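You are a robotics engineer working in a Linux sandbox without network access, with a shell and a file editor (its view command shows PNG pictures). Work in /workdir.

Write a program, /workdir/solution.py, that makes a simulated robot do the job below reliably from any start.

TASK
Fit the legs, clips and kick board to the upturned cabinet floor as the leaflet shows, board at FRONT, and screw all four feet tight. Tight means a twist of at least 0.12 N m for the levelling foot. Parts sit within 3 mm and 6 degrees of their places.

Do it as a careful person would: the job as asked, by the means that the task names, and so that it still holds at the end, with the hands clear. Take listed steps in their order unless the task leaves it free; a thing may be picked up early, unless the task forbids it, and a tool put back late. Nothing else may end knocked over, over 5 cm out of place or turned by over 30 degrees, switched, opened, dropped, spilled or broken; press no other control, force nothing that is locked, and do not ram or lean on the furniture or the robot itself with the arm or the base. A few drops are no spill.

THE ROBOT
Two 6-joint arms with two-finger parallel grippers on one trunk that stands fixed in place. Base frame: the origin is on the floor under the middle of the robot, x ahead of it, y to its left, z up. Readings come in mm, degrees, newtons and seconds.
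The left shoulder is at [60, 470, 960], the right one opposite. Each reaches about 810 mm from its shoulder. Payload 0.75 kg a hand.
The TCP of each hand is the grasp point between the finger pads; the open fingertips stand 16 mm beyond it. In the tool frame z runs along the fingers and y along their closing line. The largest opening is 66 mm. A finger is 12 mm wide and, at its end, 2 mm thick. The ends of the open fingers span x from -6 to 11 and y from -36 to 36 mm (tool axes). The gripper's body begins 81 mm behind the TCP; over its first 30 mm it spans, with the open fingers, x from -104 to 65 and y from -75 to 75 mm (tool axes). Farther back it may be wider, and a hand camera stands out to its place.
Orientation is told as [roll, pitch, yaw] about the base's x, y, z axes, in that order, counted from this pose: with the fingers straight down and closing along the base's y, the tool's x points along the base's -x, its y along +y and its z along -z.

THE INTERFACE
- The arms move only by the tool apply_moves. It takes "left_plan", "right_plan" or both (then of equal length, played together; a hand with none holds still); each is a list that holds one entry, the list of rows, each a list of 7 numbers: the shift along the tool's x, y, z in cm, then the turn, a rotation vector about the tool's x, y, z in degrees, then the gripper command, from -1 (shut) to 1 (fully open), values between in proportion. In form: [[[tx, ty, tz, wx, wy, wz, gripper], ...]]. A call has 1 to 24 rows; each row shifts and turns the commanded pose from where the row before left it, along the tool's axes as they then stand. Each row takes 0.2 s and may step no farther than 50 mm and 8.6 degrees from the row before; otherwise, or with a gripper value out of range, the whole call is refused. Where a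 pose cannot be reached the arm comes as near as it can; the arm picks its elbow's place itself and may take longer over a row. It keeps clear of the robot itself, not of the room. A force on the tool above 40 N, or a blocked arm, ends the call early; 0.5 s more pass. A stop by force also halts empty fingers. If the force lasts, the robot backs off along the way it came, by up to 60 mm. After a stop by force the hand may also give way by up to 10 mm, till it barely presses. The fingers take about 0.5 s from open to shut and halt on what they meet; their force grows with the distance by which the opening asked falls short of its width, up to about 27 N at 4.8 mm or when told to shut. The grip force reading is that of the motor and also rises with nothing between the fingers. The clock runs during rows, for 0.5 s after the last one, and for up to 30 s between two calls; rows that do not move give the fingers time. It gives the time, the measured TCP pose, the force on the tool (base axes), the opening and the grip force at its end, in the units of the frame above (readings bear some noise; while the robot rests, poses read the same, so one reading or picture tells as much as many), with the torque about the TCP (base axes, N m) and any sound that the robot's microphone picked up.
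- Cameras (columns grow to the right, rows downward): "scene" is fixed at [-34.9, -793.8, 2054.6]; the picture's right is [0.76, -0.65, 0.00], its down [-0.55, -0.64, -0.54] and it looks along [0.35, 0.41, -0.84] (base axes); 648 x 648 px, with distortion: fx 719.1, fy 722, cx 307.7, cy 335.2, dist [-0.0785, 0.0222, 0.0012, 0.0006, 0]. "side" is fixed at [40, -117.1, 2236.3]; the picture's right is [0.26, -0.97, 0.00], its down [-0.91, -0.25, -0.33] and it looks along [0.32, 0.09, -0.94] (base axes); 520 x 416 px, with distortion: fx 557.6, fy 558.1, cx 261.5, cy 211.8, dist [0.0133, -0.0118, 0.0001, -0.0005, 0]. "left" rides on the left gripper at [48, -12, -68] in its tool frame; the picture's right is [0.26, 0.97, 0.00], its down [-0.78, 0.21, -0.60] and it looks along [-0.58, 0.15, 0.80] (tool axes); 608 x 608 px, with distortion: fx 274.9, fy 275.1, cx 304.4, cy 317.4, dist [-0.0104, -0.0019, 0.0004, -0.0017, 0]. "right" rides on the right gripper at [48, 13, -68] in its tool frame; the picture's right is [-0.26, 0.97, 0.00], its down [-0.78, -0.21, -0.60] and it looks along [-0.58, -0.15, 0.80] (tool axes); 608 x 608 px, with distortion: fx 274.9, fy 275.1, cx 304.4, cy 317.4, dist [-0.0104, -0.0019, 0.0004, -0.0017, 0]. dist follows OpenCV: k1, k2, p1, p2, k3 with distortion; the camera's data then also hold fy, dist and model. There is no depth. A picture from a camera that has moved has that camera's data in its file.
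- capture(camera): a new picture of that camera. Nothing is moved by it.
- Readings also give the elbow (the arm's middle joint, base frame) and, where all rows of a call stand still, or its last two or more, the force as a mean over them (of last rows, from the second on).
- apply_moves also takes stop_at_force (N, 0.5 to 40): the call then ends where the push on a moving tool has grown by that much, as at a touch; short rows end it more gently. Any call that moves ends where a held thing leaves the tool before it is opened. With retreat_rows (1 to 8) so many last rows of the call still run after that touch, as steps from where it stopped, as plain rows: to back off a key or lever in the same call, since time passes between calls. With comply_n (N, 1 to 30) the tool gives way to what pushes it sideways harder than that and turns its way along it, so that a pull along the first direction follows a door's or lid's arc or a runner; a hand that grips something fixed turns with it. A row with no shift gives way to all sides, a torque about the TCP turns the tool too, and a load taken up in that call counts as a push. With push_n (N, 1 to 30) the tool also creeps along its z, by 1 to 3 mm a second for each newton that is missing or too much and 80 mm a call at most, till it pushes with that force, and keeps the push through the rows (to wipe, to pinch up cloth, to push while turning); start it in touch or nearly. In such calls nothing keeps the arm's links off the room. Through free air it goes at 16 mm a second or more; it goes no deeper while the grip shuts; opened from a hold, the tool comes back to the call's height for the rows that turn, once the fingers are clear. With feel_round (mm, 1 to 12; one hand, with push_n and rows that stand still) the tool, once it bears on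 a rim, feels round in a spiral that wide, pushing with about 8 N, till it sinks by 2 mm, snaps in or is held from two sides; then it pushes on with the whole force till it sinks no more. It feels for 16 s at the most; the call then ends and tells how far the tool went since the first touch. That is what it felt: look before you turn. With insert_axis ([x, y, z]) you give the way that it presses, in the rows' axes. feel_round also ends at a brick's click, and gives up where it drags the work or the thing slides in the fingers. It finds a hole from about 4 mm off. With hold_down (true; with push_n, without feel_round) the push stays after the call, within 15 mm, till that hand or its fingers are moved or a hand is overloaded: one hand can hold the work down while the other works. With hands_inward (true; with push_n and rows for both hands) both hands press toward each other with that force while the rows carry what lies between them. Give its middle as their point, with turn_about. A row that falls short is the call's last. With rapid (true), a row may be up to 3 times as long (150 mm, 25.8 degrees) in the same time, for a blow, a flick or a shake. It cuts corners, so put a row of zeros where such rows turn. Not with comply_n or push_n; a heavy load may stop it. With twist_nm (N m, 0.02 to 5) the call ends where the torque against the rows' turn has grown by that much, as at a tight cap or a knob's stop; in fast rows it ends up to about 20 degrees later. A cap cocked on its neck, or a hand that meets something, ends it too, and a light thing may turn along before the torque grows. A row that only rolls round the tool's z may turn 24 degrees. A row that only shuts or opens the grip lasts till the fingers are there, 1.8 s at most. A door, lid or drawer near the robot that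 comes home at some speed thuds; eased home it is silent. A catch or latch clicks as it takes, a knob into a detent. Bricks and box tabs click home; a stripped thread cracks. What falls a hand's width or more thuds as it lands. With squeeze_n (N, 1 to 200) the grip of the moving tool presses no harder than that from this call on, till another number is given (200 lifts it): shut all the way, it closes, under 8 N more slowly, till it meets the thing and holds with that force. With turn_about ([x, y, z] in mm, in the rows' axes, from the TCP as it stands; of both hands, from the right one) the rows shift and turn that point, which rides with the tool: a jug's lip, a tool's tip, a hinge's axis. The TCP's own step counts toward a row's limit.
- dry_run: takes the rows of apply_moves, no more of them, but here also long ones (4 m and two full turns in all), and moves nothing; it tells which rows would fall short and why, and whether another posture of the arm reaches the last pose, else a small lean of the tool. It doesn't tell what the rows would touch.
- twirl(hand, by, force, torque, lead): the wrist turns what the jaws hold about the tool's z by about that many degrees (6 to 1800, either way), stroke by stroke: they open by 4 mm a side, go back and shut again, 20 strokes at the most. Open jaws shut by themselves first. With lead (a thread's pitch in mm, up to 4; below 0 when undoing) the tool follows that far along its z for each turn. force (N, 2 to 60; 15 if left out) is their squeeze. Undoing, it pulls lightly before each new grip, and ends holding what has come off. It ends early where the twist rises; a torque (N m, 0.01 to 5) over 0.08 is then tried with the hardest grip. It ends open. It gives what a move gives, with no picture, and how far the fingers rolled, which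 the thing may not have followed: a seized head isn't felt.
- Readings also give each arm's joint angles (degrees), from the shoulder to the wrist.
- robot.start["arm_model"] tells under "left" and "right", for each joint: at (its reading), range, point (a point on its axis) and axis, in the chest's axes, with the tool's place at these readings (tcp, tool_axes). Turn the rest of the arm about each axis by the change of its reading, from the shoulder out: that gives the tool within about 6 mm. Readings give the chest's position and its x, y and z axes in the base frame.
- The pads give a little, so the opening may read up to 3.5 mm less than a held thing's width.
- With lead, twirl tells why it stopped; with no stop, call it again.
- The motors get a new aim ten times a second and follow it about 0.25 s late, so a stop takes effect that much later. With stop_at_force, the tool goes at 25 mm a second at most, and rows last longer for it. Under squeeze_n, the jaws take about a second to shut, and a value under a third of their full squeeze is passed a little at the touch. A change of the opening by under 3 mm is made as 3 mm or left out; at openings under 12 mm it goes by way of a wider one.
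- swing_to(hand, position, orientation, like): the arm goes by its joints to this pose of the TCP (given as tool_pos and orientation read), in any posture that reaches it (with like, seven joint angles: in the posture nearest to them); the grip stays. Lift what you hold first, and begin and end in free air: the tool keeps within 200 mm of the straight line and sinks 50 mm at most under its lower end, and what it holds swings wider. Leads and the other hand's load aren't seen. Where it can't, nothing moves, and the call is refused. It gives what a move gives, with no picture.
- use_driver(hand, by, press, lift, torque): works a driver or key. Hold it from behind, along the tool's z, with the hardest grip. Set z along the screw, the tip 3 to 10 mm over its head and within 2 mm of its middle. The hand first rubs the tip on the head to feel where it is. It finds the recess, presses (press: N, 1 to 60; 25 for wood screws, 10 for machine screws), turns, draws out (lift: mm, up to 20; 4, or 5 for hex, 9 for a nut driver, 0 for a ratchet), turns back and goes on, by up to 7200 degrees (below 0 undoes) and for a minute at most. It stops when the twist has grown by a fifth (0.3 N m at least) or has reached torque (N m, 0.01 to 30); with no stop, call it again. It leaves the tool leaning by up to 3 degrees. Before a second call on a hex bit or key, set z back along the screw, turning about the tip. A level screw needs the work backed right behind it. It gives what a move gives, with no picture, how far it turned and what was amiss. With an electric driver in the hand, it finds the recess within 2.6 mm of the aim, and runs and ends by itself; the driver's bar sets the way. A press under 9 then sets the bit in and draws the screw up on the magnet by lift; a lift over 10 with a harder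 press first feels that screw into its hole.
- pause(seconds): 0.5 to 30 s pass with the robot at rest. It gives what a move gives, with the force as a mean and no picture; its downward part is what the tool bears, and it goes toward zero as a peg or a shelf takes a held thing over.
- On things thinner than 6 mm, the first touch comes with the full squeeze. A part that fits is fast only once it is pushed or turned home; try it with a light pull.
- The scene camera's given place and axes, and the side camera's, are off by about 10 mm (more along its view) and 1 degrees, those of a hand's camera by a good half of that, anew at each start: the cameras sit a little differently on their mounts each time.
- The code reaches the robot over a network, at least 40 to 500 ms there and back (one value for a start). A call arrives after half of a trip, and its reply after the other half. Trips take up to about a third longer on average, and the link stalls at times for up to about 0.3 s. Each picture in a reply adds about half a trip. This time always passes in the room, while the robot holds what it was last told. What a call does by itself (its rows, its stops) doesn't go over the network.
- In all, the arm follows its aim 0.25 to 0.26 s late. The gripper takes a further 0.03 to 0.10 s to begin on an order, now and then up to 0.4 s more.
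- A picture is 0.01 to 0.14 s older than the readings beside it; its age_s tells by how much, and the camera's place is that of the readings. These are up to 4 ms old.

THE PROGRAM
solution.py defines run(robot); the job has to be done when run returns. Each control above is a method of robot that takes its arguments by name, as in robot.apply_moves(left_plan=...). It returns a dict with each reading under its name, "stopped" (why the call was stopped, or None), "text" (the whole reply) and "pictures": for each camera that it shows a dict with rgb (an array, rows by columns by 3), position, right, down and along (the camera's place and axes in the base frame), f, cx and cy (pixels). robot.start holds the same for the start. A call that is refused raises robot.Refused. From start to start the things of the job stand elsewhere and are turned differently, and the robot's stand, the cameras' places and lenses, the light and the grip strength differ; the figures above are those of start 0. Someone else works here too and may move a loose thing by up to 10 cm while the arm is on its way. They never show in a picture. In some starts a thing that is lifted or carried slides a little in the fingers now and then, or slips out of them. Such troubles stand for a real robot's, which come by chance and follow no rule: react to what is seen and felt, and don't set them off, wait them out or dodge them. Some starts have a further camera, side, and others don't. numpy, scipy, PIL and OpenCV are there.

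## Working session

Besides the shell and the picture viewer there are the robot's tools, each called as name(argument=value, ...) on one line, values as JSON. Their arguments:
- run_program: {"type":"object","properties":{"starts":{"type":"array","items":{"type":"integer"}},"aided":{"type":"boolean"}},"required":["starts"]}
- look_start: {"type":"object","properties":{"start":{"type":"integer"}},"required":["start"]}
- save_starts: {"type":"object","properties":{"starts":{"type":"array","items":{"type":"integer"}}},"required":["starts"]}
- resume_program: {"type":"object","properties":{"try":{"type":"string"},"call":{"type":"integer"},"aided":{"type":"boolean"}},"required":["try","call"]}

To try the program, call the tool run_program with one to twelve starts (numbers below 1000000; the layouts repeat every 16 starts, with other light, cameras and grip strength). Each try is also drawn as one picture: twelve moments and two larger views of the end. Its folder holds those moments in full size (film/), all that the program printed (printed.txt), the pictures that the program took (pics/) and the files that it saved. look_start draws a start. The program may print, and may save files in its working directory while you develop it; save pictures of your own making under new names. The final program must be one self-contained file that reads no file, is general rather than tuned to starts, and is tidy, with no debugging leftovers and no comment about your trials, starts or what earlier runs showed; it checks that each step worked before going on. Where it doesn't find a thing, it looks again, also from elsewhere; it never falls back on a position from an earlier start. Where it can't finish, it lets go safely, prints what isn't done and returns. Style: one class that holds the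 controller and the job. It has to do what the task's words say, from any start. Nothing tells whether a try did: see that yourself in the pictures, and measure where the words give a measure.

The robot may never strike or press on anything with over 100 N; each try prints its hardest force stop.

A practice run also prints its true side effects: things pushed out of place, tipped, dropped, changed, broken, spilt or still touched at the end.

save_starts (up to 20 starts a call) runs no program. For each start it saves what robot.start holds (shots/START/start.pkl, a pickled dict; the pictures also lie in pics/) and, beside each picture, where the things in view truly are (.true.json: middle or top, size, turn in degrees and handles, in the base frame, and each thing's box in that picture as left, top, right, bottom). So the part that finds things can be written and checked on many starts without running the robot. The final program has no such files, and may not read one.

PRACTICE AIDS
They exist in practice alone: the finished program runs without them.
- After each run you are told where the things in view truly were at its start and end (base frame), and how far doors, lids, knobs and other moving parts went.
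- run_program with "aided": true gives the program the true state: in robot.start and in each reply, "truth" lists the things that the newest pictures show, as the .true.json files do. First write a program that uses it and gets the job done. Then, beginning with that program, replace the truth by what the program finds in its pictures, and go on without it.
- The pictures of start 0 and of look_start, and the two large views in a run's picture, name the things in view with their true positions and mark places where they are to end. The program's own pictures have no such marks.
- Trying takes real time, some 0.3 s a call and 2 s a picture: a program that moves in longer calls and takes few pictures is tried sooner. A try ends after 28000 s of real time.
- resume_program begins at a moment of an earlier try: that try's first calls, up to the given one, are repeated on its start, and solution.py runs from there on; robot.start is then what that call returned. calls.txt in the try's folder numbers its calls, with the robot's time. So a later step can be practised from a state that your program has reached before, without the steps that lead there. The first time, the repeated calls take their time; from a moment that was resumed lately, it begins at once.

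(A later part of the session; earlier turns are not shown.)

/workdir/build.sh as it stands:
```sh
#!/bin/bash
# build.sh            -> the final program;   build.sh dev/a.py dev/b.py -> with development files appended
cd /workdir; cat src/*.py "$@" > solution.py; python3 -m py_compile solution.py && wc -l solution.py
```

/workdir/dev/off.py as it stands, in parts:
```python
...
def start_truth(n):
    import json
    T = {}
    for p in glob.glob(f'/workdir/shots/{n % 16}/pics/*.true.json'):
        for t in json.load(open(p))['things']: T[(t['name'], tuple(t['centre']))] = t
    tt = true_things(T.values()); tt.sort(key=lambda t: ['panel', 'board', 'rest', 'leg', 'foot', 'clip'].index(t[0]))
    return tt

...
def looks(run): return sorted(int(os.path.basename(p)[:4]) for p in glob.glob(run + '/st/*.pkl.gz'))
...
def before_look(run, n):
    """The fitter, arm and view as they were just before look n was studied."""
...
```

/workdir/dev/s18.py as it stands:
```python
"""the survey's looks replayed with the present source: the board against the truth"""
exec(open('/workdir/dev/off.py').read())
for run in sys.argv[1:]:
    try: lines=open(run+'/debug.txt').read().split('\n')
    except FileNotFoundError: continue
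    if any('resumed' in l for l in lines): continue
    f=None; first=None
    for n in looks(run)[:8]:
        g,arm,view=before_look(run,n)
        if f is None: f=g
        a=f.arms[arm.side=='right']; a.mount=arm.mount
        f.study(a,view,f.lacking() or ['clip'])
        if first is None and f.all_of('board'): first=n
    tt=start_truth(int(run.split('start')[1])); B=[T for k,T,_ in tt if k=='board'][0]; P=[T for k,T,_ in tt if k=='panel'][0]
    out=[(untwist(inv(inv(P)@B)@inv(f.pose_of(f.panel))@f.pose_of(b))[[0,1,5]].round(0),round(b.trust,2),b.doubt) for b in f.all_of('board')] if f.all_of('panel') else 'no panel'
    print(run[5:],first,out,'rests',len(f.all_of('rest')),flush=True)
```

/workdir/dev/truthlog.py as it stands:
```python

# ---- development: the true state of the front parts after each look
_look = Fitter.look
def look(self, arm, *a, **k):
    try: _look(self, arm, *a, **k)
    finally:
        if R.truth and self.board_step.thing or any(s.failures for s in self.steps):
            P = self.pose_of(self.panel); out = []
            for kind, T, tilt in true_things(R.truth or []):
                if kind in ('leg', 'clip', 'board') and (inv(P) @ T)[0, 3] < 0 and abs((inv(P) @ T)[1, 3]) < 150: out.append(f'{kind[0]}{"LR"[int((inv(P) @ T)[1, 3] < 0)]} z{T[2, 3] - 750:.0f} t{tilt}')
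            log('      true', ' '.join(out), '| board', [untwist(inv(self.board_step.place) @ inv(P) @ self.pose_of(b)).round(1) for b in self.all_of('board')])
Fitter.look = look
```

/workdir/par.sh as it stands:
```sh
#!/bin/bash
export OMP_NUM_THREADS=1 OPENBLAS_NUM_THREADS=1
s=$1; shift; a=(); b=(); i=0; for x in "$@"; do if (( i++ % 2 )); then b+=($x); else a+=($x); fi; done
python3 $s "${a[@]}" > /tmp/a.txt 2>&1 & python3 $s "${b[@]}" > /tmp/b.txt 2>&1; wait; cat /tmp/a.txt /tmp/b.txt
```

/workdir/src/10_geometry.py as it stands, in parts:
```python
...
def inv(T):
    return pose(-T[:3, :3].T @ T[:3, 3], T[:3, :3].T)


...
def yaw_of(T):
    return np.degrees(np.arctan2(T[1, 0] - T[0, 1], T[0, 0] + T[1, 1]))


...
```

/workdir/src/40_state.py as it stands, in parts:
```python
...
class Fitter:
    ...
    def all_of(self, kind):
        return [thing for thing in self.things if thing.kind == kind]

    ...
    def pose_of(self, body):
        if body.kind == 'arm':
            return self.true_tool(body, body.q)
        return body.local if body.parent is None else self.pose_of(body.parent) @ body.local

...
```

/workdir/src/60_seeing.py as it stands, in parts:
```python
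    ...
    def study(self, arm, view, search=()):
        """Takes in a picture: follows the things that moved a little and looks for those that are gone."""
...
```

```bash
cd /workdir && time ./par.sh dev/s18.py runs/036_start* runs/033_start1005 2>&1 | tail -40; ./par.sh dev/s19.py runs/033_start1005 runs/023_start55 runs/025_start84 2>&1 | tail
```

```text
036_start1002 9 [(array([ 1.,  1., -0.]), np.float64(0.89), 0)] rests 1
036_start1005 9 [(array([ 1.,  3., -0.]), np.float64(0.93), 0)] rests 1
036_start1011 7 [(array([-0., -0.,  0.]), np.float64(0.93), 0)] rests 1
036_start1020 7 [(array([-0., -1.,  1.]), np.float64(0.91), 0)] rests 1
036_start1022 7 [(array([ 0.,  2., -0.]), np.float64(0.95), 0)] rests 1
036_start1024 13 [(array([ 0.,  0., -1.]), np.float64(0.9), 0)] rests 1
033_start1005 7 [(array([ 1.,  3., -0.]), np.float64(0.91), 0)] rests 1
036_start1004 7 [(array([-0., -1.,  1.]), np.float64(0.9), 0)] rests 1
036_start1006 7 [(array([-1.,  3., -0.]), np.float64(0.88), 0)] rests 1
036_start1019 7 [(array([ 1.,  2., -0.]), np.float64(0.88), 0)] rests 1
036_start1021 7 [(array([ 1.,  3., -0.]), np.float64(0.87), 0)] rests 1
036_start1023 7 [(array([-0.,  0.,  0.]), np.float64(0.9), 0)] rests 1
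036_start1026 7 [(array([-0.,  2., -1.]), np.float64(0.9), 0)] rests 1
033_start1005 9 (-1.0, 3.2, 27.2, 0.93) ['bo1:0.93/88'] [2.0, 4.0, 179] [1.0, 4.0, -1]
033_start1005 332 (6.75, 1.8, 10.6, 0.89) ['bo1:0.89/35'] [1.0, 2.0, 0] [1.0, -7.0, 0]
033_start1005 346 (-1.0, -2.8, 9.6, 0.73) ['bo1:0.73/71'] [1.0, -7.0, 0] [1.0, -7.0, -180]
025_start84 309 (-1.0, 4.6, 17.4, 0.98) ['bo1:0.98/46'] [1.0, 2.0, 0] [1.0, 2.0, -180]
025_start84 323 (-1.0, 6.2, 25.8, 0.88) ['bo1:0.88/93'] [1.0, 2.0, -180] [1.0, 2.0, 0]
023_start55 31 (13.05, 3.8, 22.8, 0.85) ['bo1:0.87/91'] [0.0, -1.0, 0] [2.0, 3.0, 7]
023_start55 45 (-1.0, -4.2, 4.6, 0.7) ['bo1:0.70/44'] [-5.0, 4.0, 4] [-3.0, 4.0, -177]
023_start55 57 (6.75, -13.8, 18.0, 1.0) ['bo1:1.00/45'] [-3.0, 4.0, -177] [1.0, -2.0, -180]
023_start55 156 (-1.0, -39.0, 6.8, 0.73) ['bo1:0.73/52'] [0.0, -3.0, -179] [0.0, -3.0, 1]
real	2m37.352s
user	4m55.190s
sys	0m5.822s
```

```bash
cd /workdir && cat > dev/s20.py <<'EOF'
"""looks before the board's first grasp replayed with the present source; the board's pose and votes are carried along"""
exec(open('/workdir/dev/off.py').read())
for spec in sys.argv[1:]:
    run,lo,hi=spec.split(':'); keep=None
    tt=start_truth(int(run.split('start')[1])); B=inv([T for k,T,_ in tt if k=='panel'][0])@[T for k,T,_ in tt if k=='board'][0]
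    for n in looks(run):
        if not int(lo)<=n<=int(hi): continue
        f,arm,view=before_look(run,n)
        bs=f.all_of('board')
        if not bs or bs[0].parent is not None: continue
        b=bs[0]
        if keep is not None:
            T=f.pose_of(f.panel)@keep[0]; b.local=T; b.votes=keep[1].copy()
        f.study(arm,view,view.search)
        bs=f.all_of('board')
        if not bs: print(run,n,'lost'); continue
        b=bs[0]; keep=(inv(f.pose_of(f.panel))@f.pose_of(b),b.votes.copy())
        e=inv(B)@keep[0]
        if b.points: print(run[5:],n,e[:2,3].round(0),round(yaw_of(e)),f'{b.share:.2f}/{b.points}',b.votes.round(0),len(bs),flush=True)
EOF
time ./par.sh dev/s20.py runs/033_start1005:300:350 runs/023_start55:25:160 runs/025_start84:280:330 2>&1 | tail -70
```

```text
033_start1005 302 [1. 3.] 0 0.93/55 [  0. -40.] 1
033_start1005 309 [1. 3.] 0 0.88/69 [  0. -50.] 1
033_start1005 311 [1. 2.] 0 0.74/121 [  0. -50.] 1
033_start1005 313 [1. 2.] 0 0.85/111 [  0. -50.] 1
033_start1005 320 [1. 2.] 0 0.92/75 [  0. -50.] 1
033_start1005 328 [1. 2.] 0 0.88/56 [  0. -50.] 1
033_start1005 332 [1. 2.] 0 0.64/36 [  0. -48.] 1
033_start1005 344 [1. 2.] 0 0.87/23 [  0. -48.] 1
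033_start1005 346 [1. 1.] 0 0.85/116 [  0. -50.] 1
033_start1005 348 [1. 3.] 0 0.79/95 [  0. -50.] 1
025_start84 307 [0. 1.] 0 0.88/111 [  0. -22.] 1
025_start84 309 [0. 1.] 0 0.91/99 [  0. -49.] 1
025_start84 312 [0. 1.] 0 0.92/62 [  0. -50.] 1
025_start84 321 [0. 1.] 0 0.98/47 [  0. -50.] 1
025_start84 323 [1. 3.] 0 0.87/91 [  0. -50.] 1
025_start84 325 [1. 3.] 0 0.82/110 [  0. -50.] 1
025_start84 328 [1. 3.] 0 0.65/89 [  0. -50.] 1
023_start55 26 [ 0. -1.] 0 0.84/100 [  0. -50.] 1
023_start55 31 [2. 3.] 7 0.87/91 [  0. -50.] 1
023_start55 39 [-5.  4.] 4 0.39/56 [  0. -46.] 1
023_start55 45 [ 1. -2.] 0 0.82/137 [  0. -50.] 1
023_start55 57 [ 2. -2.] 0 0.97/66 [  0. -50.] 1
023_start55 59 [ 1. -1.] 0 1.00/43 [  0. -50.] 1
023_start55 67 [ 1. -1.] 0 0.98/64 [  0. -50.] 1
023_start55 112 [ 1. -2.] 0 0.85/52 [  0. -50.] 1
023_start55 114 [ 1. -2.] 0 0.95/41 [  0. -50.] 1
023_start55 125 [ 1. -2.] 0 0.93/45 [  0. -50.] 1
023_start55 140 [ 2. -1.] 0 0.90/29 [  0. -50.] 1
023_start55 142 [ 1. -1.] 0 0.91/22 [  0. -50.] 1
023_start55 156 [ 1. -2.] 1 0.73/52 [  0. -50.] 1
real	0m55.416s
user	1m30.935s
sys	0m1.445s
```

```bash
cd /workdir && cat resume.txt; ./build.sh dev/rec.py dev/wrap.py dev/truthlog.py && rm -rf src_bak_037 && cp -r src src_bak_037; df -h /workdir | tail -1
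```

```text
/workdir/runs/033_start1004/cp_0148_bed.pkl
2244 solution.py
/dev/vda        252G   19G   63G  23% /
```

```bash
cd /workdir && cat dev/wrap.py dev/truthlog.py | head -120
```

```text
# ---- development: logging, checkpoints, drawings
import gzip
LOG = open('debug.txt', 'w'); R = None
def log(*a):
    print(f'[{R.n}]' if R else '', *[round(float(x), 2) if isinstance(x, (float, np.floating)) else x for x in a], file=LOG, flush=True)
exec(open('/workdir/dev/draw.py').read())
def state_of(f): return {k: v for k, v in f.__dict__.items() if k != 'robot'}
_study = Fitter.study; _capture = Fitter.capture
def capture(self, arm):
    v = _capture(self, arm); v.n = R.n; return v
def study(self, arm, view, search=()):
    os.makedirs('st', exist_ok=True)
    with gzip.open(f'st/{view.n:04d}.pkl.gz', 'wb', 1) as o: pickle.dump((state_of(self), arm.side, view.read, view.opening, list(search)), o)
    t0 = time.process_time(); _study(self, arm, view, search)
    log('  look', view.n, arm.side, f'{time.process_time() - t0:.1f}s', ' '.join(f'{t.kind[:2]}{i}{"H" if t is arm.held else ""}:{t.share:.2f}/{t.points}{"?" * t.doubt}' for i, t in enumerate(self.things) if t.points or t.doubt))
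    if arm.held: log('       in hand', untwist(arm.held.local))
    cv2.imwrite(f'st/fit_{view.n:04d}_0.jpg', drawn(self, arm, view, 1.5, str(view.n))[:800], [1, 88])
Fitter.study = study; Fitter.capture = capture
def checkpoint(f, name):
    name = name.replace(' ', '_')
    pickle.dump((R.n, state_of(f)), open(f'cp_{R.n:04d}_{name}.pkl', 'wb')); log('CHECKPOINT', name, 'call', R.n, 'time', f.reading['time'])
    R.save()
_assemble = Fitter.assemble
def assemble(self):
    try: _assemble(self)
    except Exception: log(traceback.format_exc()); raise
Fitter.assemble = assemble
def begin(robot):
    global R
    R = Recorder(robot)
    if robot.start['time'] > 0.5:
        f = Fitter.__new__(Fitter); R.n, d = pickle.load(open(open('/workdir/resume.txt').read().strip(), 'rb')); f.__dict__.update(d); f.robot = R; f.surveyed = True
        log('resumed', f.reading['time'], robot.start['time'])
    else:
        f = Fitter(R)
    return f
def run(robot):
    f = begin(robot)
    try:
        f.work()
    except Exception:
        log(traceback.format_exc()); print(traceback.format_exc()[-600:])
    finally:
        R.save()
        print('calls', R.n, 'time', f.reading['time'], 'undone', [s.name for s in f.steps if not s.done], 'failures', sum(s.failures for s in f.steps))

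# ---- development: the true state of the front parts after each look
_look = Fitter.look
def look(self, arm, *a, **k):
    try: _look(self, arm, *a, **k)
    finally:
        if R.truth and self.board_step.thing or any(s.failures for s in self.steps):
            P = self.pose_of(self.panel); out = []
            for kind, T, tilt in true_things(R.truth or []):
                if kind in ('leg', 'clip', 'board') and (inv(P) @ T)[0, 3] < 0 and abs((inv(P) @ T)[1, 3]) < 150: out.append(f'{kind[0]}{"LR"[int((inv(P) @ T)[1, 3] < 0)]} z{T[2, 3] - 750:.0f} t{tilt}')
            log('      true', ' '.join(out), '| board', [untwist(inv(self.board_step.place) @ inv(P) @ self.pose_of(b)).round(1) for b in self.all_of('board')])
Fitter.look = look
```

run_program(starts=[1027,1028,1029,1030,1031,1032,1033,1034,1037,1038,1039,1040], aided=true)

```text
start 1027: the program ran to its end; ended at 2010 s after 787 calls; force stops 0; side effects: none; picture: runs/037_start1027/film.png
truly, at the start (base frame, mm): cabinet floor panel middle [567.0, 49.0, 769.0], turned -88.0 degrees; cabinet leg middle [386.0, -143.0, 793.0], turned -56.0 degrees; cabinet leg middle [381.0, -237.0, 793.0], turned -82.0 degrees; cabinet leg middle [465.0, -161.0, 793.0], turned -108.0 degrees; cabinet leg middle [476.0, -265.0, 793.0], turned -87.0 degrees; kick board clip middle [472.0, 397.0, 757.0], turned -65.0 degrees; kick board clip middle [602.0, 375.0, 757.0], turned -91.0 degrees; oak kick board middle [494.0, 253.0, 804.0], turned -173.0 degrees; levelling foot middle [560.0, -162.0, 768.0], turned -75.0 degrees; levelling foot middle [566.0, -266.0, 768.0], turned -81.0 degrees; levelling foot middle [656.0, -176.0, 768.0], turned -92.0 degrees; levelling foot middle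 [700.0, -262.0, 768.0], turned -77.0 degrees; board rest middle [493.0, 260.0, 763.0], turned -173.0 degrees; bearing ring middle [430.0, 475.0, 754.0], turned -90.0 degrees; cartridge nut middle [520.0, 475.0, 759.0], turned -90.0 degrees
truly, at the end (base frame, mm): cabinet floor panel middle [566.0, 49.0, 769.0], turned -88.0 degrees; cabinet leg middle [651.0, 157.0, 815.0], turned 2.0 degrees; cabinet leg middle [512.0, -58.0, 815.0], turned -89.0 degrees; cabinet leg middle [505.0, 152.0, 815.0], turned 0.0 degrees; cabinet leg middle [658.0, -53.0, 815.0], turned -89.0 degrees; kick board clip middle [493.0, 151.0, 799.0], turned -87.0 degrees; kick board clip middle [500.0, -58.0, 799.0], turned -87.0 degrees; oak kick board middle [462.0, 46.0, 814.0], turned -89.0 degrees; levelling foot middle [658.0, -53.0, 850.0], turned -93.0 degrees; levelling foot middle [651.0, 157.0, 850.0], turned -60.0 degrees; levelling foot middle [505.0, 152.0, 850.0], turned -96.0 degrees; levelling foot middle [512.0, -58.0, 850.0], turned -66.0 degrees; bearing ring middle [430.0, 475.0, 754.0], turned -90.0 degrees; bearing ring middle [430.0, 560.0, 754.0], turned -90.0 degrees; cartridge nut middle [520.0, 475.0, 759.0], turned -90.0 degrees; faucet cartridge middle [518.0, 560.0, 782.0], turned -90.0 degrees
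All parts are in place and all feet are tight.
calls 787 time 2009.6 undone [] failures 1

start 1028: the program ran to its end; ended at 1870 s after 747 calls; force stops 0; side effects: none; picture: runs/037_start1028/film.png
truly, at the start (base frame, mm): cabinet floor panel middle [524.0, -3.0, 769.0], turned -89.0 degrees; cabinet leg middle [420.0, -215.0, 793.0], turned -92.0 degrees; cabinet leg middle [416.0, -301.0, 793.0], turned -87.0 degrees; cabinet leg middle [511.0, -216.0, 793.0], turned -95.0 degrees; cabinet leg middle [505.0, -294.0, 793.0], turned -88.0 degrees; kick board clip middle [409.0, 321.0, 757.0], turned -89.0 degrees; kick board clip middle [612.0, 326.0, 757.0], turned -95.0 degrees; oak kick board middle [529.0, 199.0, 804.0], turned 179.0 degrees; levelling foot middle [581.0, -219.0, 768.0], turned -82.0 degrees; levelling foot middle [580.0, -309.0, 768.0], turned -82.0 degrees; levelling foot middle [747.0, -203.0, 768.0], turned -81.0 degrees; levelling foot middle [690.0, -294.0, 768.0], turned -113.0 degrees; board rest middle [530.0, 205.0, 763.0], turned 179.0 degrees; bearing ring middle [430.0, 425.0, 754.0], turned -90.0 degrees; cartridge nut middle [520.0, 425.0, 759.0], turned -90.0 degrees
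truly, at the end (base frame, mm): cabinet floor panel middle [524.0, -3.0, 769.0], turned -89.0 degrees; cabinet leg middle [609.0, 104.0, 815.0], turned 1.0 degrees; cabinet leg middle [464.0, 101.0, 815.0], turned -89.0 degrees; cabinet leg middle [614.0, -106.0, 815.0], turned -89.0 degrees; cabinet leg middle [468.0, -109.0, 815.0], turned 0.0 degrees; kick board clip middle [456.0, -110.0, 799.0], turned -88.0 degrees; kick board clip middle [451.0, 100.0, 799.0], turned -87.0 degrees; oak kick board middle [420.0, -6.0, 814.0], turned -89.0 degrees; levelling foot middle [464.0, 101.0, 850.0], turned -79.0 degrees; levelling foot middle [609.0, 104.0, 850.0], turned -113.0 degrees; levelling foot middle [468.0, -109.0, 850.0], turned -103.0 degrees; levelling foot middle [614.0, -106.0, 850.0], turned -99.0 degrees; bearing ring middle [430.0, 425.0, 754.0], turned -90.0 degrees; bearing ring middle [430.0, 510.0, 754.0], turned -90.0 degrees; faucet cartridge middle [518.0, 510.0, 782.0], turned -90.0 degrees; cartridge nut middle [520.0, 425.0, 759.0], turned -90.0 degrees
All parts are in place and all feet are tight.
calls 747 time 1869.5 undone [] failures 1

start 1029: the program ran to its end; ended at 2105 s after 730 calls; force stops 0; side effects: none; picture: runs/037_start1029/film.png
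truly, at the start (base frame, mm): cabinet floor panel middle [540.0, 33.0, 769.0], turned -85.0 degrees; cabinet leg middle [384.0, -166.0, 793.0], turned -113.0 degrees; cabinet leg middle [396.0, -256.0, 793.0], turned -75.0 degrees; cabinet leg middle [467.0, -170.0, 793.0], turned -87.0 degrees; cabinet leg middle [469.0, -263.0, 793.0], turned -98.0 degrees; kick board clip middle [471.0, 380.0, 757.0], turned -117.0 degrees; kick board clip middle [613.0, 385.0, 757.0], turned -114.0 degrees; oak kick board middle [557.0, 268.0, 804.0], turned -179.0 degrees; levelling foot middle [597.0, -181.0, 768.0], turned -87.0 degrees; levelling foot middle [542.0, -254.0, 768.0], turned -88.0 degrees; levelling foot middle [674.0, -170.0, 768.0], turned -105.0 degrees; levelling foot middle [617.0, -253.0, 768.0], turned -99.0 degrees; board rest middle [557.0, 275.0, 763.0], turned -179.0 degrees; bearing ring middle [430.0, 475.0, 754.0], turned -90.0 degrees
truly, at the end (base frame, mm): cabinet floor panel middle [539.0, 33.0, 769.0], turned -85.0 degrees; cabinet leg middle [618.0, 145.0, 815.0], turned -86.0 degrees; cabinet leg middle [636.0, -64.0, 815.0], turned -86.0 degrees; cabinet leg middle [473.0, 133.0, 815.0], turned 5.0 degrees; cabinet leg middle [490.0, -77.0, 815.0], turned -86.0 degrees; kick board clip middle [461.0, 131.0, 799.0], turned -84.0 degrees; kick board clip middle [478.0, -78.0, 799.0], turned -84.0 degrees; oak kick board middle [434.0, 23.0, 814.0], turned -85.0 degrees; levelling foot middle [473.0, 133.0, 850.0], turned -82.0 degrees; levelling foot middle [618.0, 145.0, 850.0], turned -112.0 degrees; levelling foot middle [490.0, -77.0, 850.0], turned -110.0 degrees; levelling foot middle [636.0, -64.0, 850.0], turned -114.0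 degrees; bearing ring middle [430.0, 475.0, 754.0], turned -90.0 degrees; bearing ring middle [430.0, 560.0, 754.0], turned -90.0 degrees; cartridge nut middle [520.0, 475.0, 759.0], turned -90.0 degrees; faucet cartridge middle [518.0, 560.0, 782.0], turned -90.0 degrees
Setback with the front left clip: the front left clip does not sit right.
All parts are in place and all feet are tight.
calls 730 time 2104.9 undone [] failures 1

start 1030: the program ran to its end; ended at 2064 s after 768 calls; force stops 1, the hardest at 40 N; side effects: none; picture: runs/037_start1030/film.png
truly, at the start (base frame, mm): cabinet floor panel middle [534.0, -12.0, 769.0], turned -85.0 degrees; cabinet leg middle [430.0, -206.0, 793.0], turned -95.0 degrees; cabinet leg middle [425.0, -311.0, 793.0], turned -90.0 degrees; cabinet leg middle [492.0, -224.0, 793.0], turned -89.0 degrees; cabinet leg middle [495.0, -318.0, 793.0], turned -111.0 degrees; kick board clip middle [436.0, 315.0, 757.0], turned -117.0 degrees; kick board clip middle [539.0, 318.0, 757.0], turned -56.0 degrees; oak kick board middle [495.0, 190.0, 804.0], turned -177.0 degrees; levelling foot middle [562.0, -211.0, 768.0], turned -88.0 degrees; levelling foot middle [582.0, -307.0, 768.0], turned -121.0 degrees; levelling foot middle [639.0, -219.0, 768.0], turned -87.0 degrees; levelling foot middle [696.0, -324.0, 768.0], turned -92.0 degrees; board rest middle [495.0, 197.0, 763.0], turned -177.0 degrees; bearing ring middle [430.0, 425.0, 754.0], turned -90.0 degrees; cartridge nut middle [520.0, 425.0, 759.0], turned -90.0 degrees
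truly, at the end (base frame, mm): cabinet floor panel middle [531.0, -12.0, 769.0], turned -85.0 degrees; cabinet leg middle [609.0, 101.0, 815.0], turned 5.0 degrees; cabinet leg middle [628.0, -109.0, 815.0], turned -85.0 degrees; cabinet leg middle [483.0, -122.0, 815.0], turned -84.0 degrees; cabinet leg middle [464.0, 87.0, 815.0], turned -85.0 degrees; kick board clip middle [451.0, 86.0, 799.0], turned -85.0 degrees; kick board clip middle [472.0, -123.0, 799.0], turned -85.0 degrees; oak kick board middle [427.0, -21.0, 814.0], turned -84.0 degrees; levelling foot middle [464.0, 87.0, 850.0], turned -93.0 degrees; levelling foot middle [609.0, 101.0, 850.0], turned -136.0 degrees; levelling foot middle [483.0, -122.0, 850.0], turned -84.0 degrees; levelling foot middle [628.0, -109.0, 850.0], turned -76.0 degrees; bearing ring middle [430.0, 425.0, 754.0], turned -90.0 degrees; bearing ring middle [430.0, 510.0, 754.0], turned -90.0 degrees; faucet cartridge middle [518.0, 510.0, 782.0], turned -90.0 degrees; cartridge nut middle [520.0, 425.0, 759.0], turned -90.0 degrees
All parts are in place and all feet are tight.
calls 768 time 2064.3 undone [] failures 0

start 1031: the program ran to its end; ended at 2059 s after 829 calls; force stops 2, the hardest at 40 N; side effects: none; picture: runs/037_start1031/film.png
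truly, at the start (base frame, mm): cabinet floor panel middle [560.0, -7.0, 769.0], turned -82.0 degrees; cabinet leg middle [412.0, -215.0, 793.0], turned -96.0 degrees; cabinet leg middle [414.0, -285.0, 793.0], turned -103.0 degrees; cabinet leg middle [491.0, -208.0, 793.0], turned -96.0 degrees; cabinet leg middle [502.0, -300.0, 793.0], turned -82.0 degrees; kick board clip middle [464.0, 299.0, 757.0], turned -75.0 degrees; kick board clip middle [559.0, 317.0, 757.0], turned -119.0 degrees; oak kick board middle [526.0, 201.0, 804.0], turned 175.0 degrees; levelling foot middle [596.0, -220.0, 768.0], turned -85.0 degrees; levelling foot middle [589.0, -306.0, 768.0], turned -92.0 degrees; levelling foot middle [692.0, -226.0, 768.0], turned -92.0 degrees; levelling foot middle [689.0, -296.0, 768.0], turned -92.0 degrees; board rest middle [527.0, 208.0, 763.0], turned 175.0 degrees
truly, at the end (base frame, mm): cabinet floor panel middle [560.0, -7.0, 769.0], turned -82.0 degrees; cabinet leg middle [661.0, -99.0, 815.0], turned -83.0 degrees; cabinet leg middle [633.0, 109.0, 815.0], turned -83.0 degrees; cabinet leg middle [516.0, -119.0, 815.0], turned -81.0 degrees; cabinet leg middle [488.0, 89.0, 815.0], turned -83.0 degrees; kick board clip middle [477.0, 88.0, 799.0], turned -80.0 degrees; kick board clip middle [505.0, -121.0, 799.0], turned -80.0 degrees; oak kick board middle [457.0, -22.0, 814.0], turned -83.0 degrees; levelling foot middle [661.0, -99.0, 850.0], turned -109.0 degrees; levelling foot middle [633.0, 109.0, 850.0], turned -95.0 degrees; levelling foot middle [516.0, -119.0, 850.0], turned -82.0 degrees; levelling foot middle [488.0, 89.0, 850.0], turned -81.0 degrees; bearing ring middle [430.0, 425.0, 754.0], turned -90.0 degrees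; bearing ring middle [430.0, 510.0, 754.0], turned -90.0 degrees; faucet cartridge middle [518.0, 510.0, 782.0], turned -90.0 degrees; cartridge nut middle [520.0, 425.0, 759.0], turned -90.0 degrees
Setback with the front board: the front board does not sit right.
All parts are in place and all feet are tight.
calls 829 time 2059.2 undone [] failures 1

start 1032: the program ran to its end; ended at 1824 s after 739 calls; force stops 1, the hardest at 40 N; side effects: none; picture: runs/037_start1032/film.png
truly, at the start (base frame, mm): cabinet floor panel middle [559.0, 4.0, 769.0], turned -94.0 degrees; cabinet leg middle [429.0, -200.0, 793.0], turned -93.0 degrees; cabinet leg middle [405.0, -283.0, 793.0], turned -88.0 degrees; cabinet leg middle [500.0, -217.0, 793.0], turned -83.0 degrees; cabinet leg middle [500.0, -320.0, 793.0], turned -94.0 degrees; kick board clip middle [415.0, 302.0, 757.0], turned -76.0 degrees; kick board clip middle [572.0, 323.0, 757.0], turned -120.0 degrees; oak kick board middle [516.0, 209.0, 804.0], turned 177.0 degrees; levelling foot middle [591.0, -204.0, 768.0], turned -101.0 degrees; levelling foot middle [591.0, -297.0, 768.0], turned -97.0 degrees; levelling foot middle [665.0, -215.0, 768.0], turned -90.0 degrees; levelling foot middle [775.0, -283.0, 768.0], turned -117.0 degrees; board rest middle [516.0, 216.0, 763.0], turned 177.0 degrees; bearing ring middle [430.0, 425.0, 754.0], turned -90.0 degrees; cartridge nut middle [520.0, 425.0, 759.0], turned -90.0 degrees
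truly, at the end (base frame, mm): cabinet floor panel middle [559.0, 4.0, 769.0], turned -94.0 degrees; cabinet leg middle [493.0, -97.0, 815.0], turned -94.0 degrees; cabinet leg middle [639.0, -107.0, 815.0], turned -94.0 degrees; cabinet leg middle [509.0, 113.0, 815.0], turned -93.0 degrees; cabinet leg middle [655.0, 102.0, 815.0], turned -94.0 degrees; kick board clip middle [498.0, 114.0, 799.0], turned -93.0 degrees; kick board clip middle [482.0, -96.0, 799.0], turned -93.0 degrees; oak kick board middle [456.0, 11.0, 814.0], turned -94.0 degrees; levelling foot middle [639.0, -107.0, 850.0], turned -75.0 degrees; levelling foot middle [655.0, 102.0, 850.0], turned -101.0 degrees; levelling foot middle [509.0, 113.0, 850.0], turned -94.0 degrees; levelling foot middle [493.0, -97.0, 850.0], turned -118.0 degrees; bearing ring middle [430.0, 425.0, 754.0], turned -90.0 degrees; bearing ring middle [430.0, 510.0, 754.0], turned -90.0 degrees; faucet cartridge middle [518.0, 510.0, 782.0], turned -90.0 degrees; cartridge nut middle [520.0, 425.0, 759.0], turned -90.0 degrees
All parts are in place and all feet are tight.
calls 739 time 1824.2 undone [] failures 1

start 1033: the program ran to its end; ended at 2080 s after 755 calls; force stops 6, the hardest at 40 N; side effects: none; picture: runs/037_start1033/film.png
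truly, at the start (base frame, mm): cabinet floor panel middle [564.0, -10.0, 769.0], turned -82.0 degrees; cabinet leg middle [374.0, -103.0, 793.0], turned -80.0 degrees; cabinet leg middle [370.0, -196.0, 793.0], turned -85.0 degrees; cabinet leg middle [466.0, -225.0, 793.0], turned -97.0 degrees; cabinet leg middle [450.0, -316.0, 793.0], turned -81.0 degrees; kick board clip middle [501.0, 294.0, 757.0], turned -89.0 degrees; kick board clip middle [633.0, 309.0, 757.0], turned -99.0 degrees; oak kick board middle [509.0, 213.0, 804.0], turned 178.0 degrees; levelling foot middle [553.0, -218.0, 768.0], turned -96.0 degrees; levelling foot middle [589.0, -290.0, 768.0], turned -90.0 degrees; levelling foot middle [648.0, -221.0, 768.0], turned -89.0 degrees; levelling foot middle [675.0, -316.0, 768.0], turned -72.0 degrees; board rest middle [509.0, 220.0, 763.0], turned 178.0 degrees; bearing ring middle [430.0, 425.0, 754.0], turned -90.0 degrees; cartridge nut middle [520.0, 425.0, 759.0], turned -90.0 degrees
truly, at the end (base frame, mm): cabinet floor panel middle [561.0, -12.0, 769.0], turned -82.0 degrees; cabinet leg middle [634.0, 104.0, 815.0], turned 8.0 degrees; cabinet leg middle [663.0, -104.0, 815.0], turned -83.0 degrees; cabinet leg middle [518.0, -124.0, 815.0], turned -82.0 degrees; cabinet leg middle [490.0, 84.0, 815.0], turned -82.0 degrees; kick board clip middle [478.0, 82.0, 799.0], turned -82.0 degrees; kick board clip middle [507.0, -126.0, 799.0], turned -81.0 degrees; oak kick board middle [458.0, -27.0, 814.0], turned -82.0 degrees; levelling foot middle [490.0, 84.0, 850.0], turned -107.0 degrees; levelling foot middle [663.0, -104.0, 850.0], turned -112.0 degrees; levelling foot middle [518.0, -124.0, 850.0], turned -81.0 degrees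; levelling foot middle [634.0, 104.0, 850.0], turned -73.0 degrees; bearing ring middle [430.0, 425.0, 754.0], turned -90.0 degrees; bearing ring middle [430.0, 510.0, 754.0], turned -90.0 degrees; faucet cartridge middle [518.0, 510.0, 782.0], turned -90.0 degrees; cartridge nut middle [520.0, 425.0, 759.0], turned -90.0 degrees
All parts are in place and all feet are tight.
calls 755 time 2080.3 undone [] failures 0

start 1034: the program ran to its end; ended at 1782 s after 695 calls; force stops 0; side effects: none; picture: runs/037_start1034/film.png
truly, at the start (base frame, mm): cabinet floor panel middle [538.0, 47.0, 769.0], turned -87.0 degrees; cabinet leg middle [372.0, -175.0, 793.0], turned -85.0 degrees; cabinet leg middle [420.0, -250.0, 793.0], turned -95.0 degrees; cabinet leg middle [435.0, -176.0, 793.0], turned -89.0 degrees; cabinet leg middle [513.0, -153.0, 793.0], turned -84.0 degrees; kick board clip middle [388.0, 358.0, 757.0], turned -82.0 degrees; kick board clip middle [514.0, 345.0, 757.0], turned -77.0 degrees; oak kick board middle [497.0, 251.0, 804.0], turned -179.0 degrees; levelling foot middle [580.0, -149.0, 768.0], turned -86.0 degrees; levelling foot middle [584.0, -264.0, 768.0], turned -102.0 degrees; levelling foot middle [710.0, -157.0, 768.0], turned -83.0 degrees; levelling foot middle [663.0, -235.0, 768.0], turned -96.0 degrees; board rest middle [497.0, 257.0, 763.0], turned -179.0 degrees; bearing ring middle [430.0, 475.0, 754.0], turned -90.0 degrees; cartridge nut middle [520.0, 475.0, 759.0], turned -90.0 degrees; plinth leaflet middle [817.0, 155.0, 883.0], turned -87.0 degrees
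truly, at the end (base frame, mm): cabinet floor panel middle [538.0, 46.0, 769.0], turned -86.0 degrees; cabinet leg middle [619.0, 157.0, 815.0], turned 3.0 degrees; cabinet leg middle [632.0, -53.0, 815.0], turned -87.0 degrees; cabinet leg middle [473.0, 147.0, 815.0], turned 4.0 degrees; cabinet leg middle [486.0, -62.0, 815.0], turned -87.0 degrees; kick board clip middle [461.0, 147.0, 799.0], turned -87.0 degrees; kick board clip middle [475.0, -63.0, 799.0], turned -87.0 degrees; oak kick board middle [433.0, 40.0, 814.0], turned -86.0 degrees; levelling foot middle [473.0, 147.0, 850.0], turned -86.0 degrees; levelling foot middle [619.0, 157.0, 850.0], turned -130.0 degrees; levelling foot middle [486.0, -62.0, 850.0], turned -101.0 degrees; levelling foot middle [632.0, -53.0, 850.0], turned -101.0 degrees; bearing ring middle [430.0, 475.0, 754.0], turned -90.0 degrees; bearing ring middle [430.0, 560.0, 754.0], turned -90.0 degrees; cartridge nut middle [520.0, 475.0, 759.0], turned -90.0 degrees; faucet cartridge middle [518.0, 560.0, 782.0], turned -90.0 degrees
Setback with the front board: the front board does not sit right.
All parts are in place and all feet are tight.
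calls 695 time 1782.1 undone [] failures 1

start 1037: the program ran to its end; ended at 1958 s after 811 calls; force stops 0; side effects: none; picture: runs/037_start1037/film.png
truly, at the start (base frame, mm): cabinet floor panel middle [514.0, -11.0, 769.0], turned -93.0 degrees; cabinet leg middle [414.0, -215.0, 793.0], turned -61.0 degrees; cabinet leg middle [415.0, -318.0, 793.0], turned -85.0 degrees; cabinet leg middle [511.0, -211.0, 793.0], turned -85.0 degrees; cabinet leg middle [499.0, -329.0, 793.0], turned -85.0 degrees; kick board clip middle [449.0, 323.0, 757.0], turned -68.0 degrees; kick board clip middle [605.0, 306.0, 757.0], turned -107.0 degrees; oak kick board middle [571.0, 218.0, 804.0], turned -178.0 degrees; levelling foot middle [582.0, -219.0, 768.0], turned -92.0 degrees; levelling foot middle [587.0, -295.0, 768.0], turned -99.0 degrees; levelling foot middle [669.0, -221.0, 768.0], turned -89.0 degrees; levelling foot middle [744.0, -282.0, 768.0], turned -70.0 degrees; board rest middle [571.0, 224.0, 763.0], turned -178.0 degrees; bearing ring middle [430.0, 425.0, 754.0], turned -90.0 degrees; cartridge nut middle [520.0, 425.0, 759.0], turned -90.0 degrees
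truly, at the end (base frame, mm): cabinet floor panel middle [513.0, -11.0, 769.0], turned -93.0 degrees; cabinet leg middle [606.0, 89.0, 815.0], turned -3.0 degrees; cabinet leg middle [460.0, 96.0, 815.0], turned -92.0 degrees; cabinet leg middle [596.0, -120.0, 815.0], turned -93.0 degrees; cabinet leg middle [450.0, -114.0, 815.0], turned -3.0 degrees; kick board clip middle [448.0, 97.0, 799.0], turned -92.0 degrees; kick board clip middle [439.0, -113.0, 799.0], turned -92.0 degrees; oak kick board middle [409.0, -6.0, 814.0], turned -93.0 degrees; levelling foot middle [596.0, -120.0, 850.0], turned -93.0 degrees; levelling foot middle [606.0, 89.0, 850.0], turned -90.0 degrees; levelling foot middle [460.0, 96.0, 850.0], turned -81.0 degrees; levelling foot middle [450.0, -114.0, 850.0], turned -71.0 degrees; bearing ring middle [430.0, 425.0, 754.0], turned -90.0 degrees; bearing ring middle [430.0, 510.0, 754.0], turned -90.0 degrees; faucet cartridge middle [518.0, 510.0, 782.0], turned -90.0 degrees; cartridge nut middle [520.0, 425.0, 759.0], turned -90.0 degrees
Setback with the front board: the front board does not sit right.
All parts are in place and all feet are tight.
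calls 811 time 1958.0 undone [] failures 2

start 1038: the program ran to its end; ended at 2242 s after 893 calls; force stops 0; side effects: none; picture: runs/037_start1038/film.png
truly, at the start (base frame, mm): cabinet floor panel middle [591.0, -64.0, 769.0], turned -86.0 degrees; cabinet leg middle [445.0, -265.0, 793.0], turned -84.0 degrees; cabinet leg middle [426.0, -331.0, 793.0], turned -99.0 degrees; cabinet leg middle [550.0, -268.0, 793.0], turned -89.0 degrees; cabinet leg middle [503.0, -340.0, 793.0], turned -108.0 degrees; kick board clip middle [488.0, 273.0, 757.0], turned -78.0 degrees; kick board clip middle [590.0, 287.0, 757.0], turned -87.0 degrees; oak kick board middle [572.0, 153.0, 804.0], turned 167.0 degrees; levelling foot middle [639.0, -276.0, 768.0], turned -99.0 degrees; levelling foot middle [637.0, -375.0, 768.0], turned -90.0 degrees; levelling foot middle [734.0, -265.0, 768.0], turned -80.0 degrees; levelling foot middle [726.0, -347.0, 768.0], turned -73.0 degrees; board rest middle [574.0, 159.0, 763.0], turned 167.0 degrees; bearing ring middle [480.0, 375.0, 754.0], turned -90.0 degrees; cartridge nut middle [570.0, 375.0, 759.0], turned -90.0 degrees
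truly, at the end (base frame, mm): cabinet floor panel middle [586.0, -68.0, 769.0], turned -87.0 degrees; cabinet leg middle [680.0, -168.0, 815.0], turned -86.0 degrees; cabinet leg middle [668.0, 42.0, 815.0], turned -88.0 degrees; cabinet leg middle [534.0, -176.0, 815.0], turned -86.0 degrees; cabinet leg middle [522.0, 34.0, 815.0], turned -87.0 degrees; kick board clip middle [511.0, 33.0, 799.0], turned -86.0 degrees; kick board clip middle [523.0, -177.0, 799.0], turned -86.0 degrees; oak kick board middle [482.0, -74.0, 814.0], turned -87.0 degrees; levelling foot middle [680.0, -168.0, 850.0], turned -114.0 degrees; levelling foot middle [668.0, 42.0, 850.0], turned -93.0 degrees; levelling foot middle [534.0, -176.0, 850.0], turned -88.0 degrees; levelling foot middle [522.0, 34.0, 850.0], turned -39.0 degrees; bearing ring middle [480.0, 460.0, 754.0], turned -90.0 degrees; bearing ring middle [480.0, 375.0, 754.0], turned -90.0 degrees; faucet cartridge middle [568.0, 460.0, 782.0], turned -90.0 degrees; cartridge nut middle [570.0, 375.0, 759.0], turned -90.0 degrees
Setback with the front left clip: the front left clip does not sit right.
All parts are in place and all feet are tight.
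calls 893 time 2242.4 undone [] failures 1

start 1039: the program ran to its end; ended at 1865 s after 801 calls; force stops 2, the hardest at 40 N; side effects: none; picture: runs/037_start1039/film.png
truly, at the start (base frame, mm): cabinet floor panel middle [494.0, -3.0, 769.0], turned -84.0 degrees; cabinet leg middle [377.0, -204.0, 793.0], turned -96.0 degrees; cabinet leg middle [420.0, -282.0, 793.0], turned -125.0 degrees; cabinet leg middle [506.0, -210.0, 793.0], turned -85.0 degrees; cabinet leg middle [501.0, -299.0, 793.0], turned -110.0 degrees; kick board clip middle [427.0, 314.0, 757.0], turned -96.0 degrees; kick board clip middle [554.0, 322.0, 757.0], turned -108.0 degrees; oak kick board middle [502.0, 205.0, 804.0], turned 175.0 degrees; levelling foot middle [591.0, -228.0, 768.0], turned -82.0 degrees; levelling foot middle [586.0, -303.0, 768.0], turned -91.0 degrees; levelling foot middle [674.0, -229.0, 768.0], turned -89.0 degrees; levelling foot middle [754.0, -303.0, 768.0], turned -81.0 degrees; board rest middle [503.0, 212.0, 763.0], turned 175.0 degrees
truly, at the end (base frame, mm): cabinet floor panel middle [492.0, -4.0, 769.0], turned -84.0 degrees; cabinet leg middle [568.0, 110.0, 815.0], turned 6.0 degrees; cabinet leg middle [592.0, -99.0, 815.0], turned -84.0 degrees; cabinet leg middle [446.0, -115.0, 815.0], turned -83.0 degrees; cabinet leg middle [423.0, 94.0, 815.0], turned -85.0 degrees; kick board clip middle [412.0, 93.0, 799.0], turned -84.0 degrees; kick board clip middle [435.0, -116.0, 799.0], turned -83.0 degrees; oak kick board middle [389.0, -16.0, 814.0], turned -83.0 degrees; levelling foot middle [592.0, -99.0, 850.0], turned -64.0 degrees; levelling foot middle [568.0, 110.0, 850.0], turned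 -33.0 degrees; levelling foot middle [423.0, 94.0, 850.0], turned -58.0 degrees; levelling foot middle [446.0, -115.0, 850.0], turned -73.0 degrees; bearing ring middle [430.0, 425.0, 754.0], turned -90.0 degrees; bearing ring middle [430.0, 510.0, 754.0], turned -90.0 degrees; faucet cartridge middle [518.0, 510.0, 782.0], turned -90.0 degrees; cartridge nut middle [520.0, 425.0, 759.0], turned -90.0 degrees
Setback with the front board: the front board does not sit right.
All parts are in place and all feet are tight.
calls 801 time 1864.7 undone [] failures 1

start 1040: the program ran to its end; ended at 2076 s after 814 calls; force stops 0; side effects: none; picture: runs/037_start1040/film.png
truly, at the start (base frame, mm): cabinet floor panel middle [559.0, -24.0, 769.0], turned -92.0 degrees; cabinet leg middle [375.0, -182.0, 793.0], turned -89.0 degrees; cabinet leg middle [414.0, -253.0, 793.0], turned -71.0 degrees; cabinet leg middle [506.0, -218.0, 793.0], turned -86.0 degrees; cabinet leg middle [500.0, -291.0, 793.0], turned -103.0 degrees; kick board clip middle [498.0, 341.0, 757.0], turned -118.0 degrees; kick board clip middle [617.0, 315.0, 757.0], turned -62.0 degrees; oak kick board middle [499.0, 194.0, 804.0], turned 165.0 degrees; levelling foot middle [588.0, -225.0, 768.0], turned -110.0 degrees; levelling foot middle [593.0, -304.0, 768.0], turned -95.0 degrees; levelling foot middle [694.0, -227.0, 768.0], turned -84.0 degrees; levelling foot middle [702.0, -318.0, 768.0], turned -82.0 degrees; board rest middle [501.0, 201.0, 763.0], turned 165.0 degrees; bearing ring middle [430.0, 425.0, 754.0], turned -90.0 degrees; cartridge nut middle [520.0, 425.0, 759.0], turned -90.0 degrees
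truly, at the end (base frame, mm): cabinet floor panel middle [557.0, -23.0, 769.0], turned -92.0 degrees; cabinet leg middle [648.0, 79.0, 815.0], turned -2.0 degrees; cabinet leg middle [642.0, -131.0, 815.0], turned -93.0 degrees; cabinet leg middle [496.0, -126.0, 815.0], turned -93.0 degrees; cabinet leg middle [502.0, 84.0, 815.0], turned -93.0 degrees; kick board clip middle [485.0, -126.0, 799.0], turned -93.0 degrees; kick board clip middle [491.0, 84.0, 799.0], turned -93.0 degrees; oak kick board middle [453.0, -20.0, 814.0], turned -91.0 degrees; levelling foot middle [502.0, 84.0, 850.0], turned -113.0 degrees; levelling foot middle [648.0, 79.0, 850.0], turned -127.0 degrees; levelling foot middle [496.0, -126.0, 850.0], turned -92.0 degrees; levelling foot middle [642.0, -131.0, 850.0], turned -75.0 degrees; bearing ring middle [430.0, 425.0, 754.0], turned -90.0 degrees; bearing ring middle [430.0, 510.0, 754.0], turned -90.0 degrees; faucet cartridge middle [518.0, 510.0, 782.0], turned -90.0 degrees; cartridge nut middle [520.0, 425.0, 759.0], turned -90.0 degrees
All parts are in place and all feet are tight.
calls 814 time 2075.5 undone [] failures 0
```

```bash
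cd /workdir && cat dev/measure.py && cat > /tmp/m37.txt <<'EOF'
1027|566 49 -88|651 157 2 512 -58 -89 505 152 0 658 -53 -89|493 151 -87 500 -58 -87|462 46 -89
1028|524 -3 -89|609 104 1 464 101 -89 614 -106 -89 468 -109 0|456 -110 -88 451 100 -87|420 -6 -89
1029|539 33 -85|618 145 -86 636 -64 -86 473 133 5 490 -77 -86|461 131 -84 478 -78 -84|434 23 -85
1030|531 -12 -85|609 101 5 628 -109 -85 483 -122 -84 464 87 -85|451 86 -85 472 -123 -85|427 -21 -84
1031|560 -7 -82|661 -99 -83 633 109 -83 516 -119 -81 488 89 -83|477 88 -80 505 -121 -80|457 -22 -83
1032|559 4 -94|493 -97 -94 639 -107 -94 509 113 -93 655 102 -94|498 114 -93 482 -96 -93|456 11 -94
1033|561 -12 -82|634 104 8 663 -104 -83 518 -124 -82 490 84 -82|478 82 -82 507 -126 -81|458 -27 -82
1034|538 46 -86|619 157 3 632 -53 -87 473 147 4 486 -62 -87|461 147 -87 475 -63 -87|433 40 -86
1037|513 -11 -93|606 89 -3 460 96 -92 596 -120 -93 450 -114 -3|448 97 -92 439 -113 -92|409 -6 -93
1038|586 -68 -87|680 -168 -86 668 42 -88 534 -176 -86 522 34 -87|511 33 -86 523 -177 -86|482 -74 -87
1039|492 -4 -84|568 110 6 592 -99 -84 446 -115 -83 423 94 -85|412 93 -84 435 -116 -83|389 -16 -83
1040|557 -23 -92|648 79 -2 642 -131 -93 496 -126 -93 502 84 -93|485 -126 -93 491 84 -93|453 -20 -91
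EOF
python3 dev/measure.py /tmp/m37.txt; for r in runs/037_start*; do echo $r; grep -E 'SETBACK|too low|Traceback' $r/debug.txt; done
```

```text
"""measure.py FILE: lines 'start | panel x y yaw | legs x y yaw *4 | clips x y yaw *2 | board x y yaw' -> offsets from the places"""
import sys, numpy as np
S=np.array([(-58,105),(-58,-105),(88,105),(88,-105)],float)
R=lambda a: np.array([[np.cos(np.radians(a)),-np.sin(np.radians(a))],[np.sin(np.radians(a)),np.cos(np.radians(a))]])
w=lambda a,p:(a+p/2)%p-p/2
for line in open(sys.argv[1]):
    n,p,l,c,b=[np.array(x.split(),float) for x in line.split('|')]
    l=l.reshape(4,3); c=c.reshape(2,3); o,yaw=p[:2],p[2]+90
    own=np.array([S[np.argmin(np.linalg.norm(S-(q[:2]-o)@R(yaw),axis=1))] for q in l]); assert len({tuple(x) for x in own})==4
    A=np.vstack([own,(0,0)]); B=np.vstack([l[:,:2],o]); a0,b0=A-A.mean(0),B-B.mean(0)
    yaw=np.clip(np.degrees(np.arctan2((a0[:,0]*b0[:,1]-a0[:,1]*b0[:,0]).sum(),(a0*b0).sum())),yaw-.5,yaw+.5); o=B.mean(0)-R(yaw)@A.mean(0)
    loc=lambda q:(q[:2]-o)@R(yaw)
    legs=max(np.linalg.norm(loc(q)-s) for q,s in zip(l,own)); la=max(abs(w(q[2]+90-yaw,90)) for q in l)
    cl=[(np.linalg.norm(loc(q)-(-69.75,105*np.sign(loc(q)[1]))),w(q[2]+90-yaw,360)) for q in c]
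    bo=loc(b)-(-104,0)
    print(int(n[0]),f'legs {legs:.1f} mm {la:.1f} deg; clips',' '.join(f'{d:.1f} mm {a:+.1f} deg' for d,a in cl),f'; board {bo.round(1)} = {np.linalg.norm(bo):.1f} mm {w(b[2]+90-yaw,360):+.1f} deg')
1027 legs 0.2 mm 1.9 deg; clips 0.6 mm +1.1 deg 0.4 mm +1.1 deg ; board [-0.4  0.5] = 0.7 mm -0.9 deg
1028 legs 0.6 mm 1.2 deg; clips 0.8 mm +0.8 deg 1.1 mm +1.8 deg ; board [ 0.2 -0.9] = 1.0 mm -0.2 deg
1029 legs 0.6 mm 0.8 deg; clips 0.8 mm +1.2 deg 0.8 mm +1.2 deg ; board [-1.7 -1.1] = 2.0 mm +0.2 deg
1030 legs 0.5 mm 0.8 deg; clips 1.0 mm -0.2 deg 0.8 mm -0.2 deg ; board [-0.4  0.6] = 0.7 mm +0.8 deg
1031 legs 0.4 mm 1.3 deg; clips 0.6 mm +2.3 deg 0.6 mm +2.3 deg ; board [ 0.2 -1. ] = 1.1 mm -0.7 deg
1032 legs 0.6 mm 1.3 deg; clips 0.7 mm +1.3 deg 0.5 mm +1.3 deg ; board [ 0.7 -0.6] = 1.0 mm +0.3 deg
1033 legs 0.5 mm 0.8 deg; clips 0.5 mm +0.2 deg 0.7 mm +1.2 deg ; board [-0.4 -0.8] = 0.9 mm +0.2 deg
1034 legs 0.5 mm 0.6 deg; clips 0.5 mm -0.6 deg 0.4 mm -0.6 deg ; board [-0.8  0.4] = 0.9 mm +0.4 deg
1037 legs 0.4 mm 0.7 deg; clips 0.4 mm +0.7 deg 0.6 mm +0.7 deg ; board [-0.2  0.6] = 0.6 mm -0.3 deg
1038 legs 0.4 mm 1.2 deg; clips 0.5 mm +0.8 deg 0.8 mm +0.8 deg ; board [-0.2 -0.3] = 0.3 mm -0.2 deg
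1039 legs 0.7 mm 1.4 deg; clips 0.9 mm -0.4 deg 0.5 mm +0.6 deg ; board [ 0.  -0.3] = 0.3 mm +0.6 deg
1040 legs 0.4 mm 1.3 deg; clips 0.9 mm -1.3 deg 0.5 mm -1.3 deg ; board [-0.  -0.1] = 0.1 mm +0.7 deg
runs/037_start1027
runs/037_start1028
runs/037_start1029
[208] SETBACK the front left clip does not sit right
runs/037_start1030
runs/037_start1031
[316] SETBACK the front board does not sit right
runs/037_start1032
runs/037_start1033
[244] !! too low -32.99
runs/037_start1034
[231] SETBACK the front board does not sit right
[387] !! too low -12.37
[397] !! too low -13.23
runs/037_start1037
[324] SETBACK the front board does not sit right
runs/037_start1038
[268] SETBACK the front left clip does not sit right
runs/037_start1039
[332] SETBACK the front board does not sit right
runs/037_start1040
```

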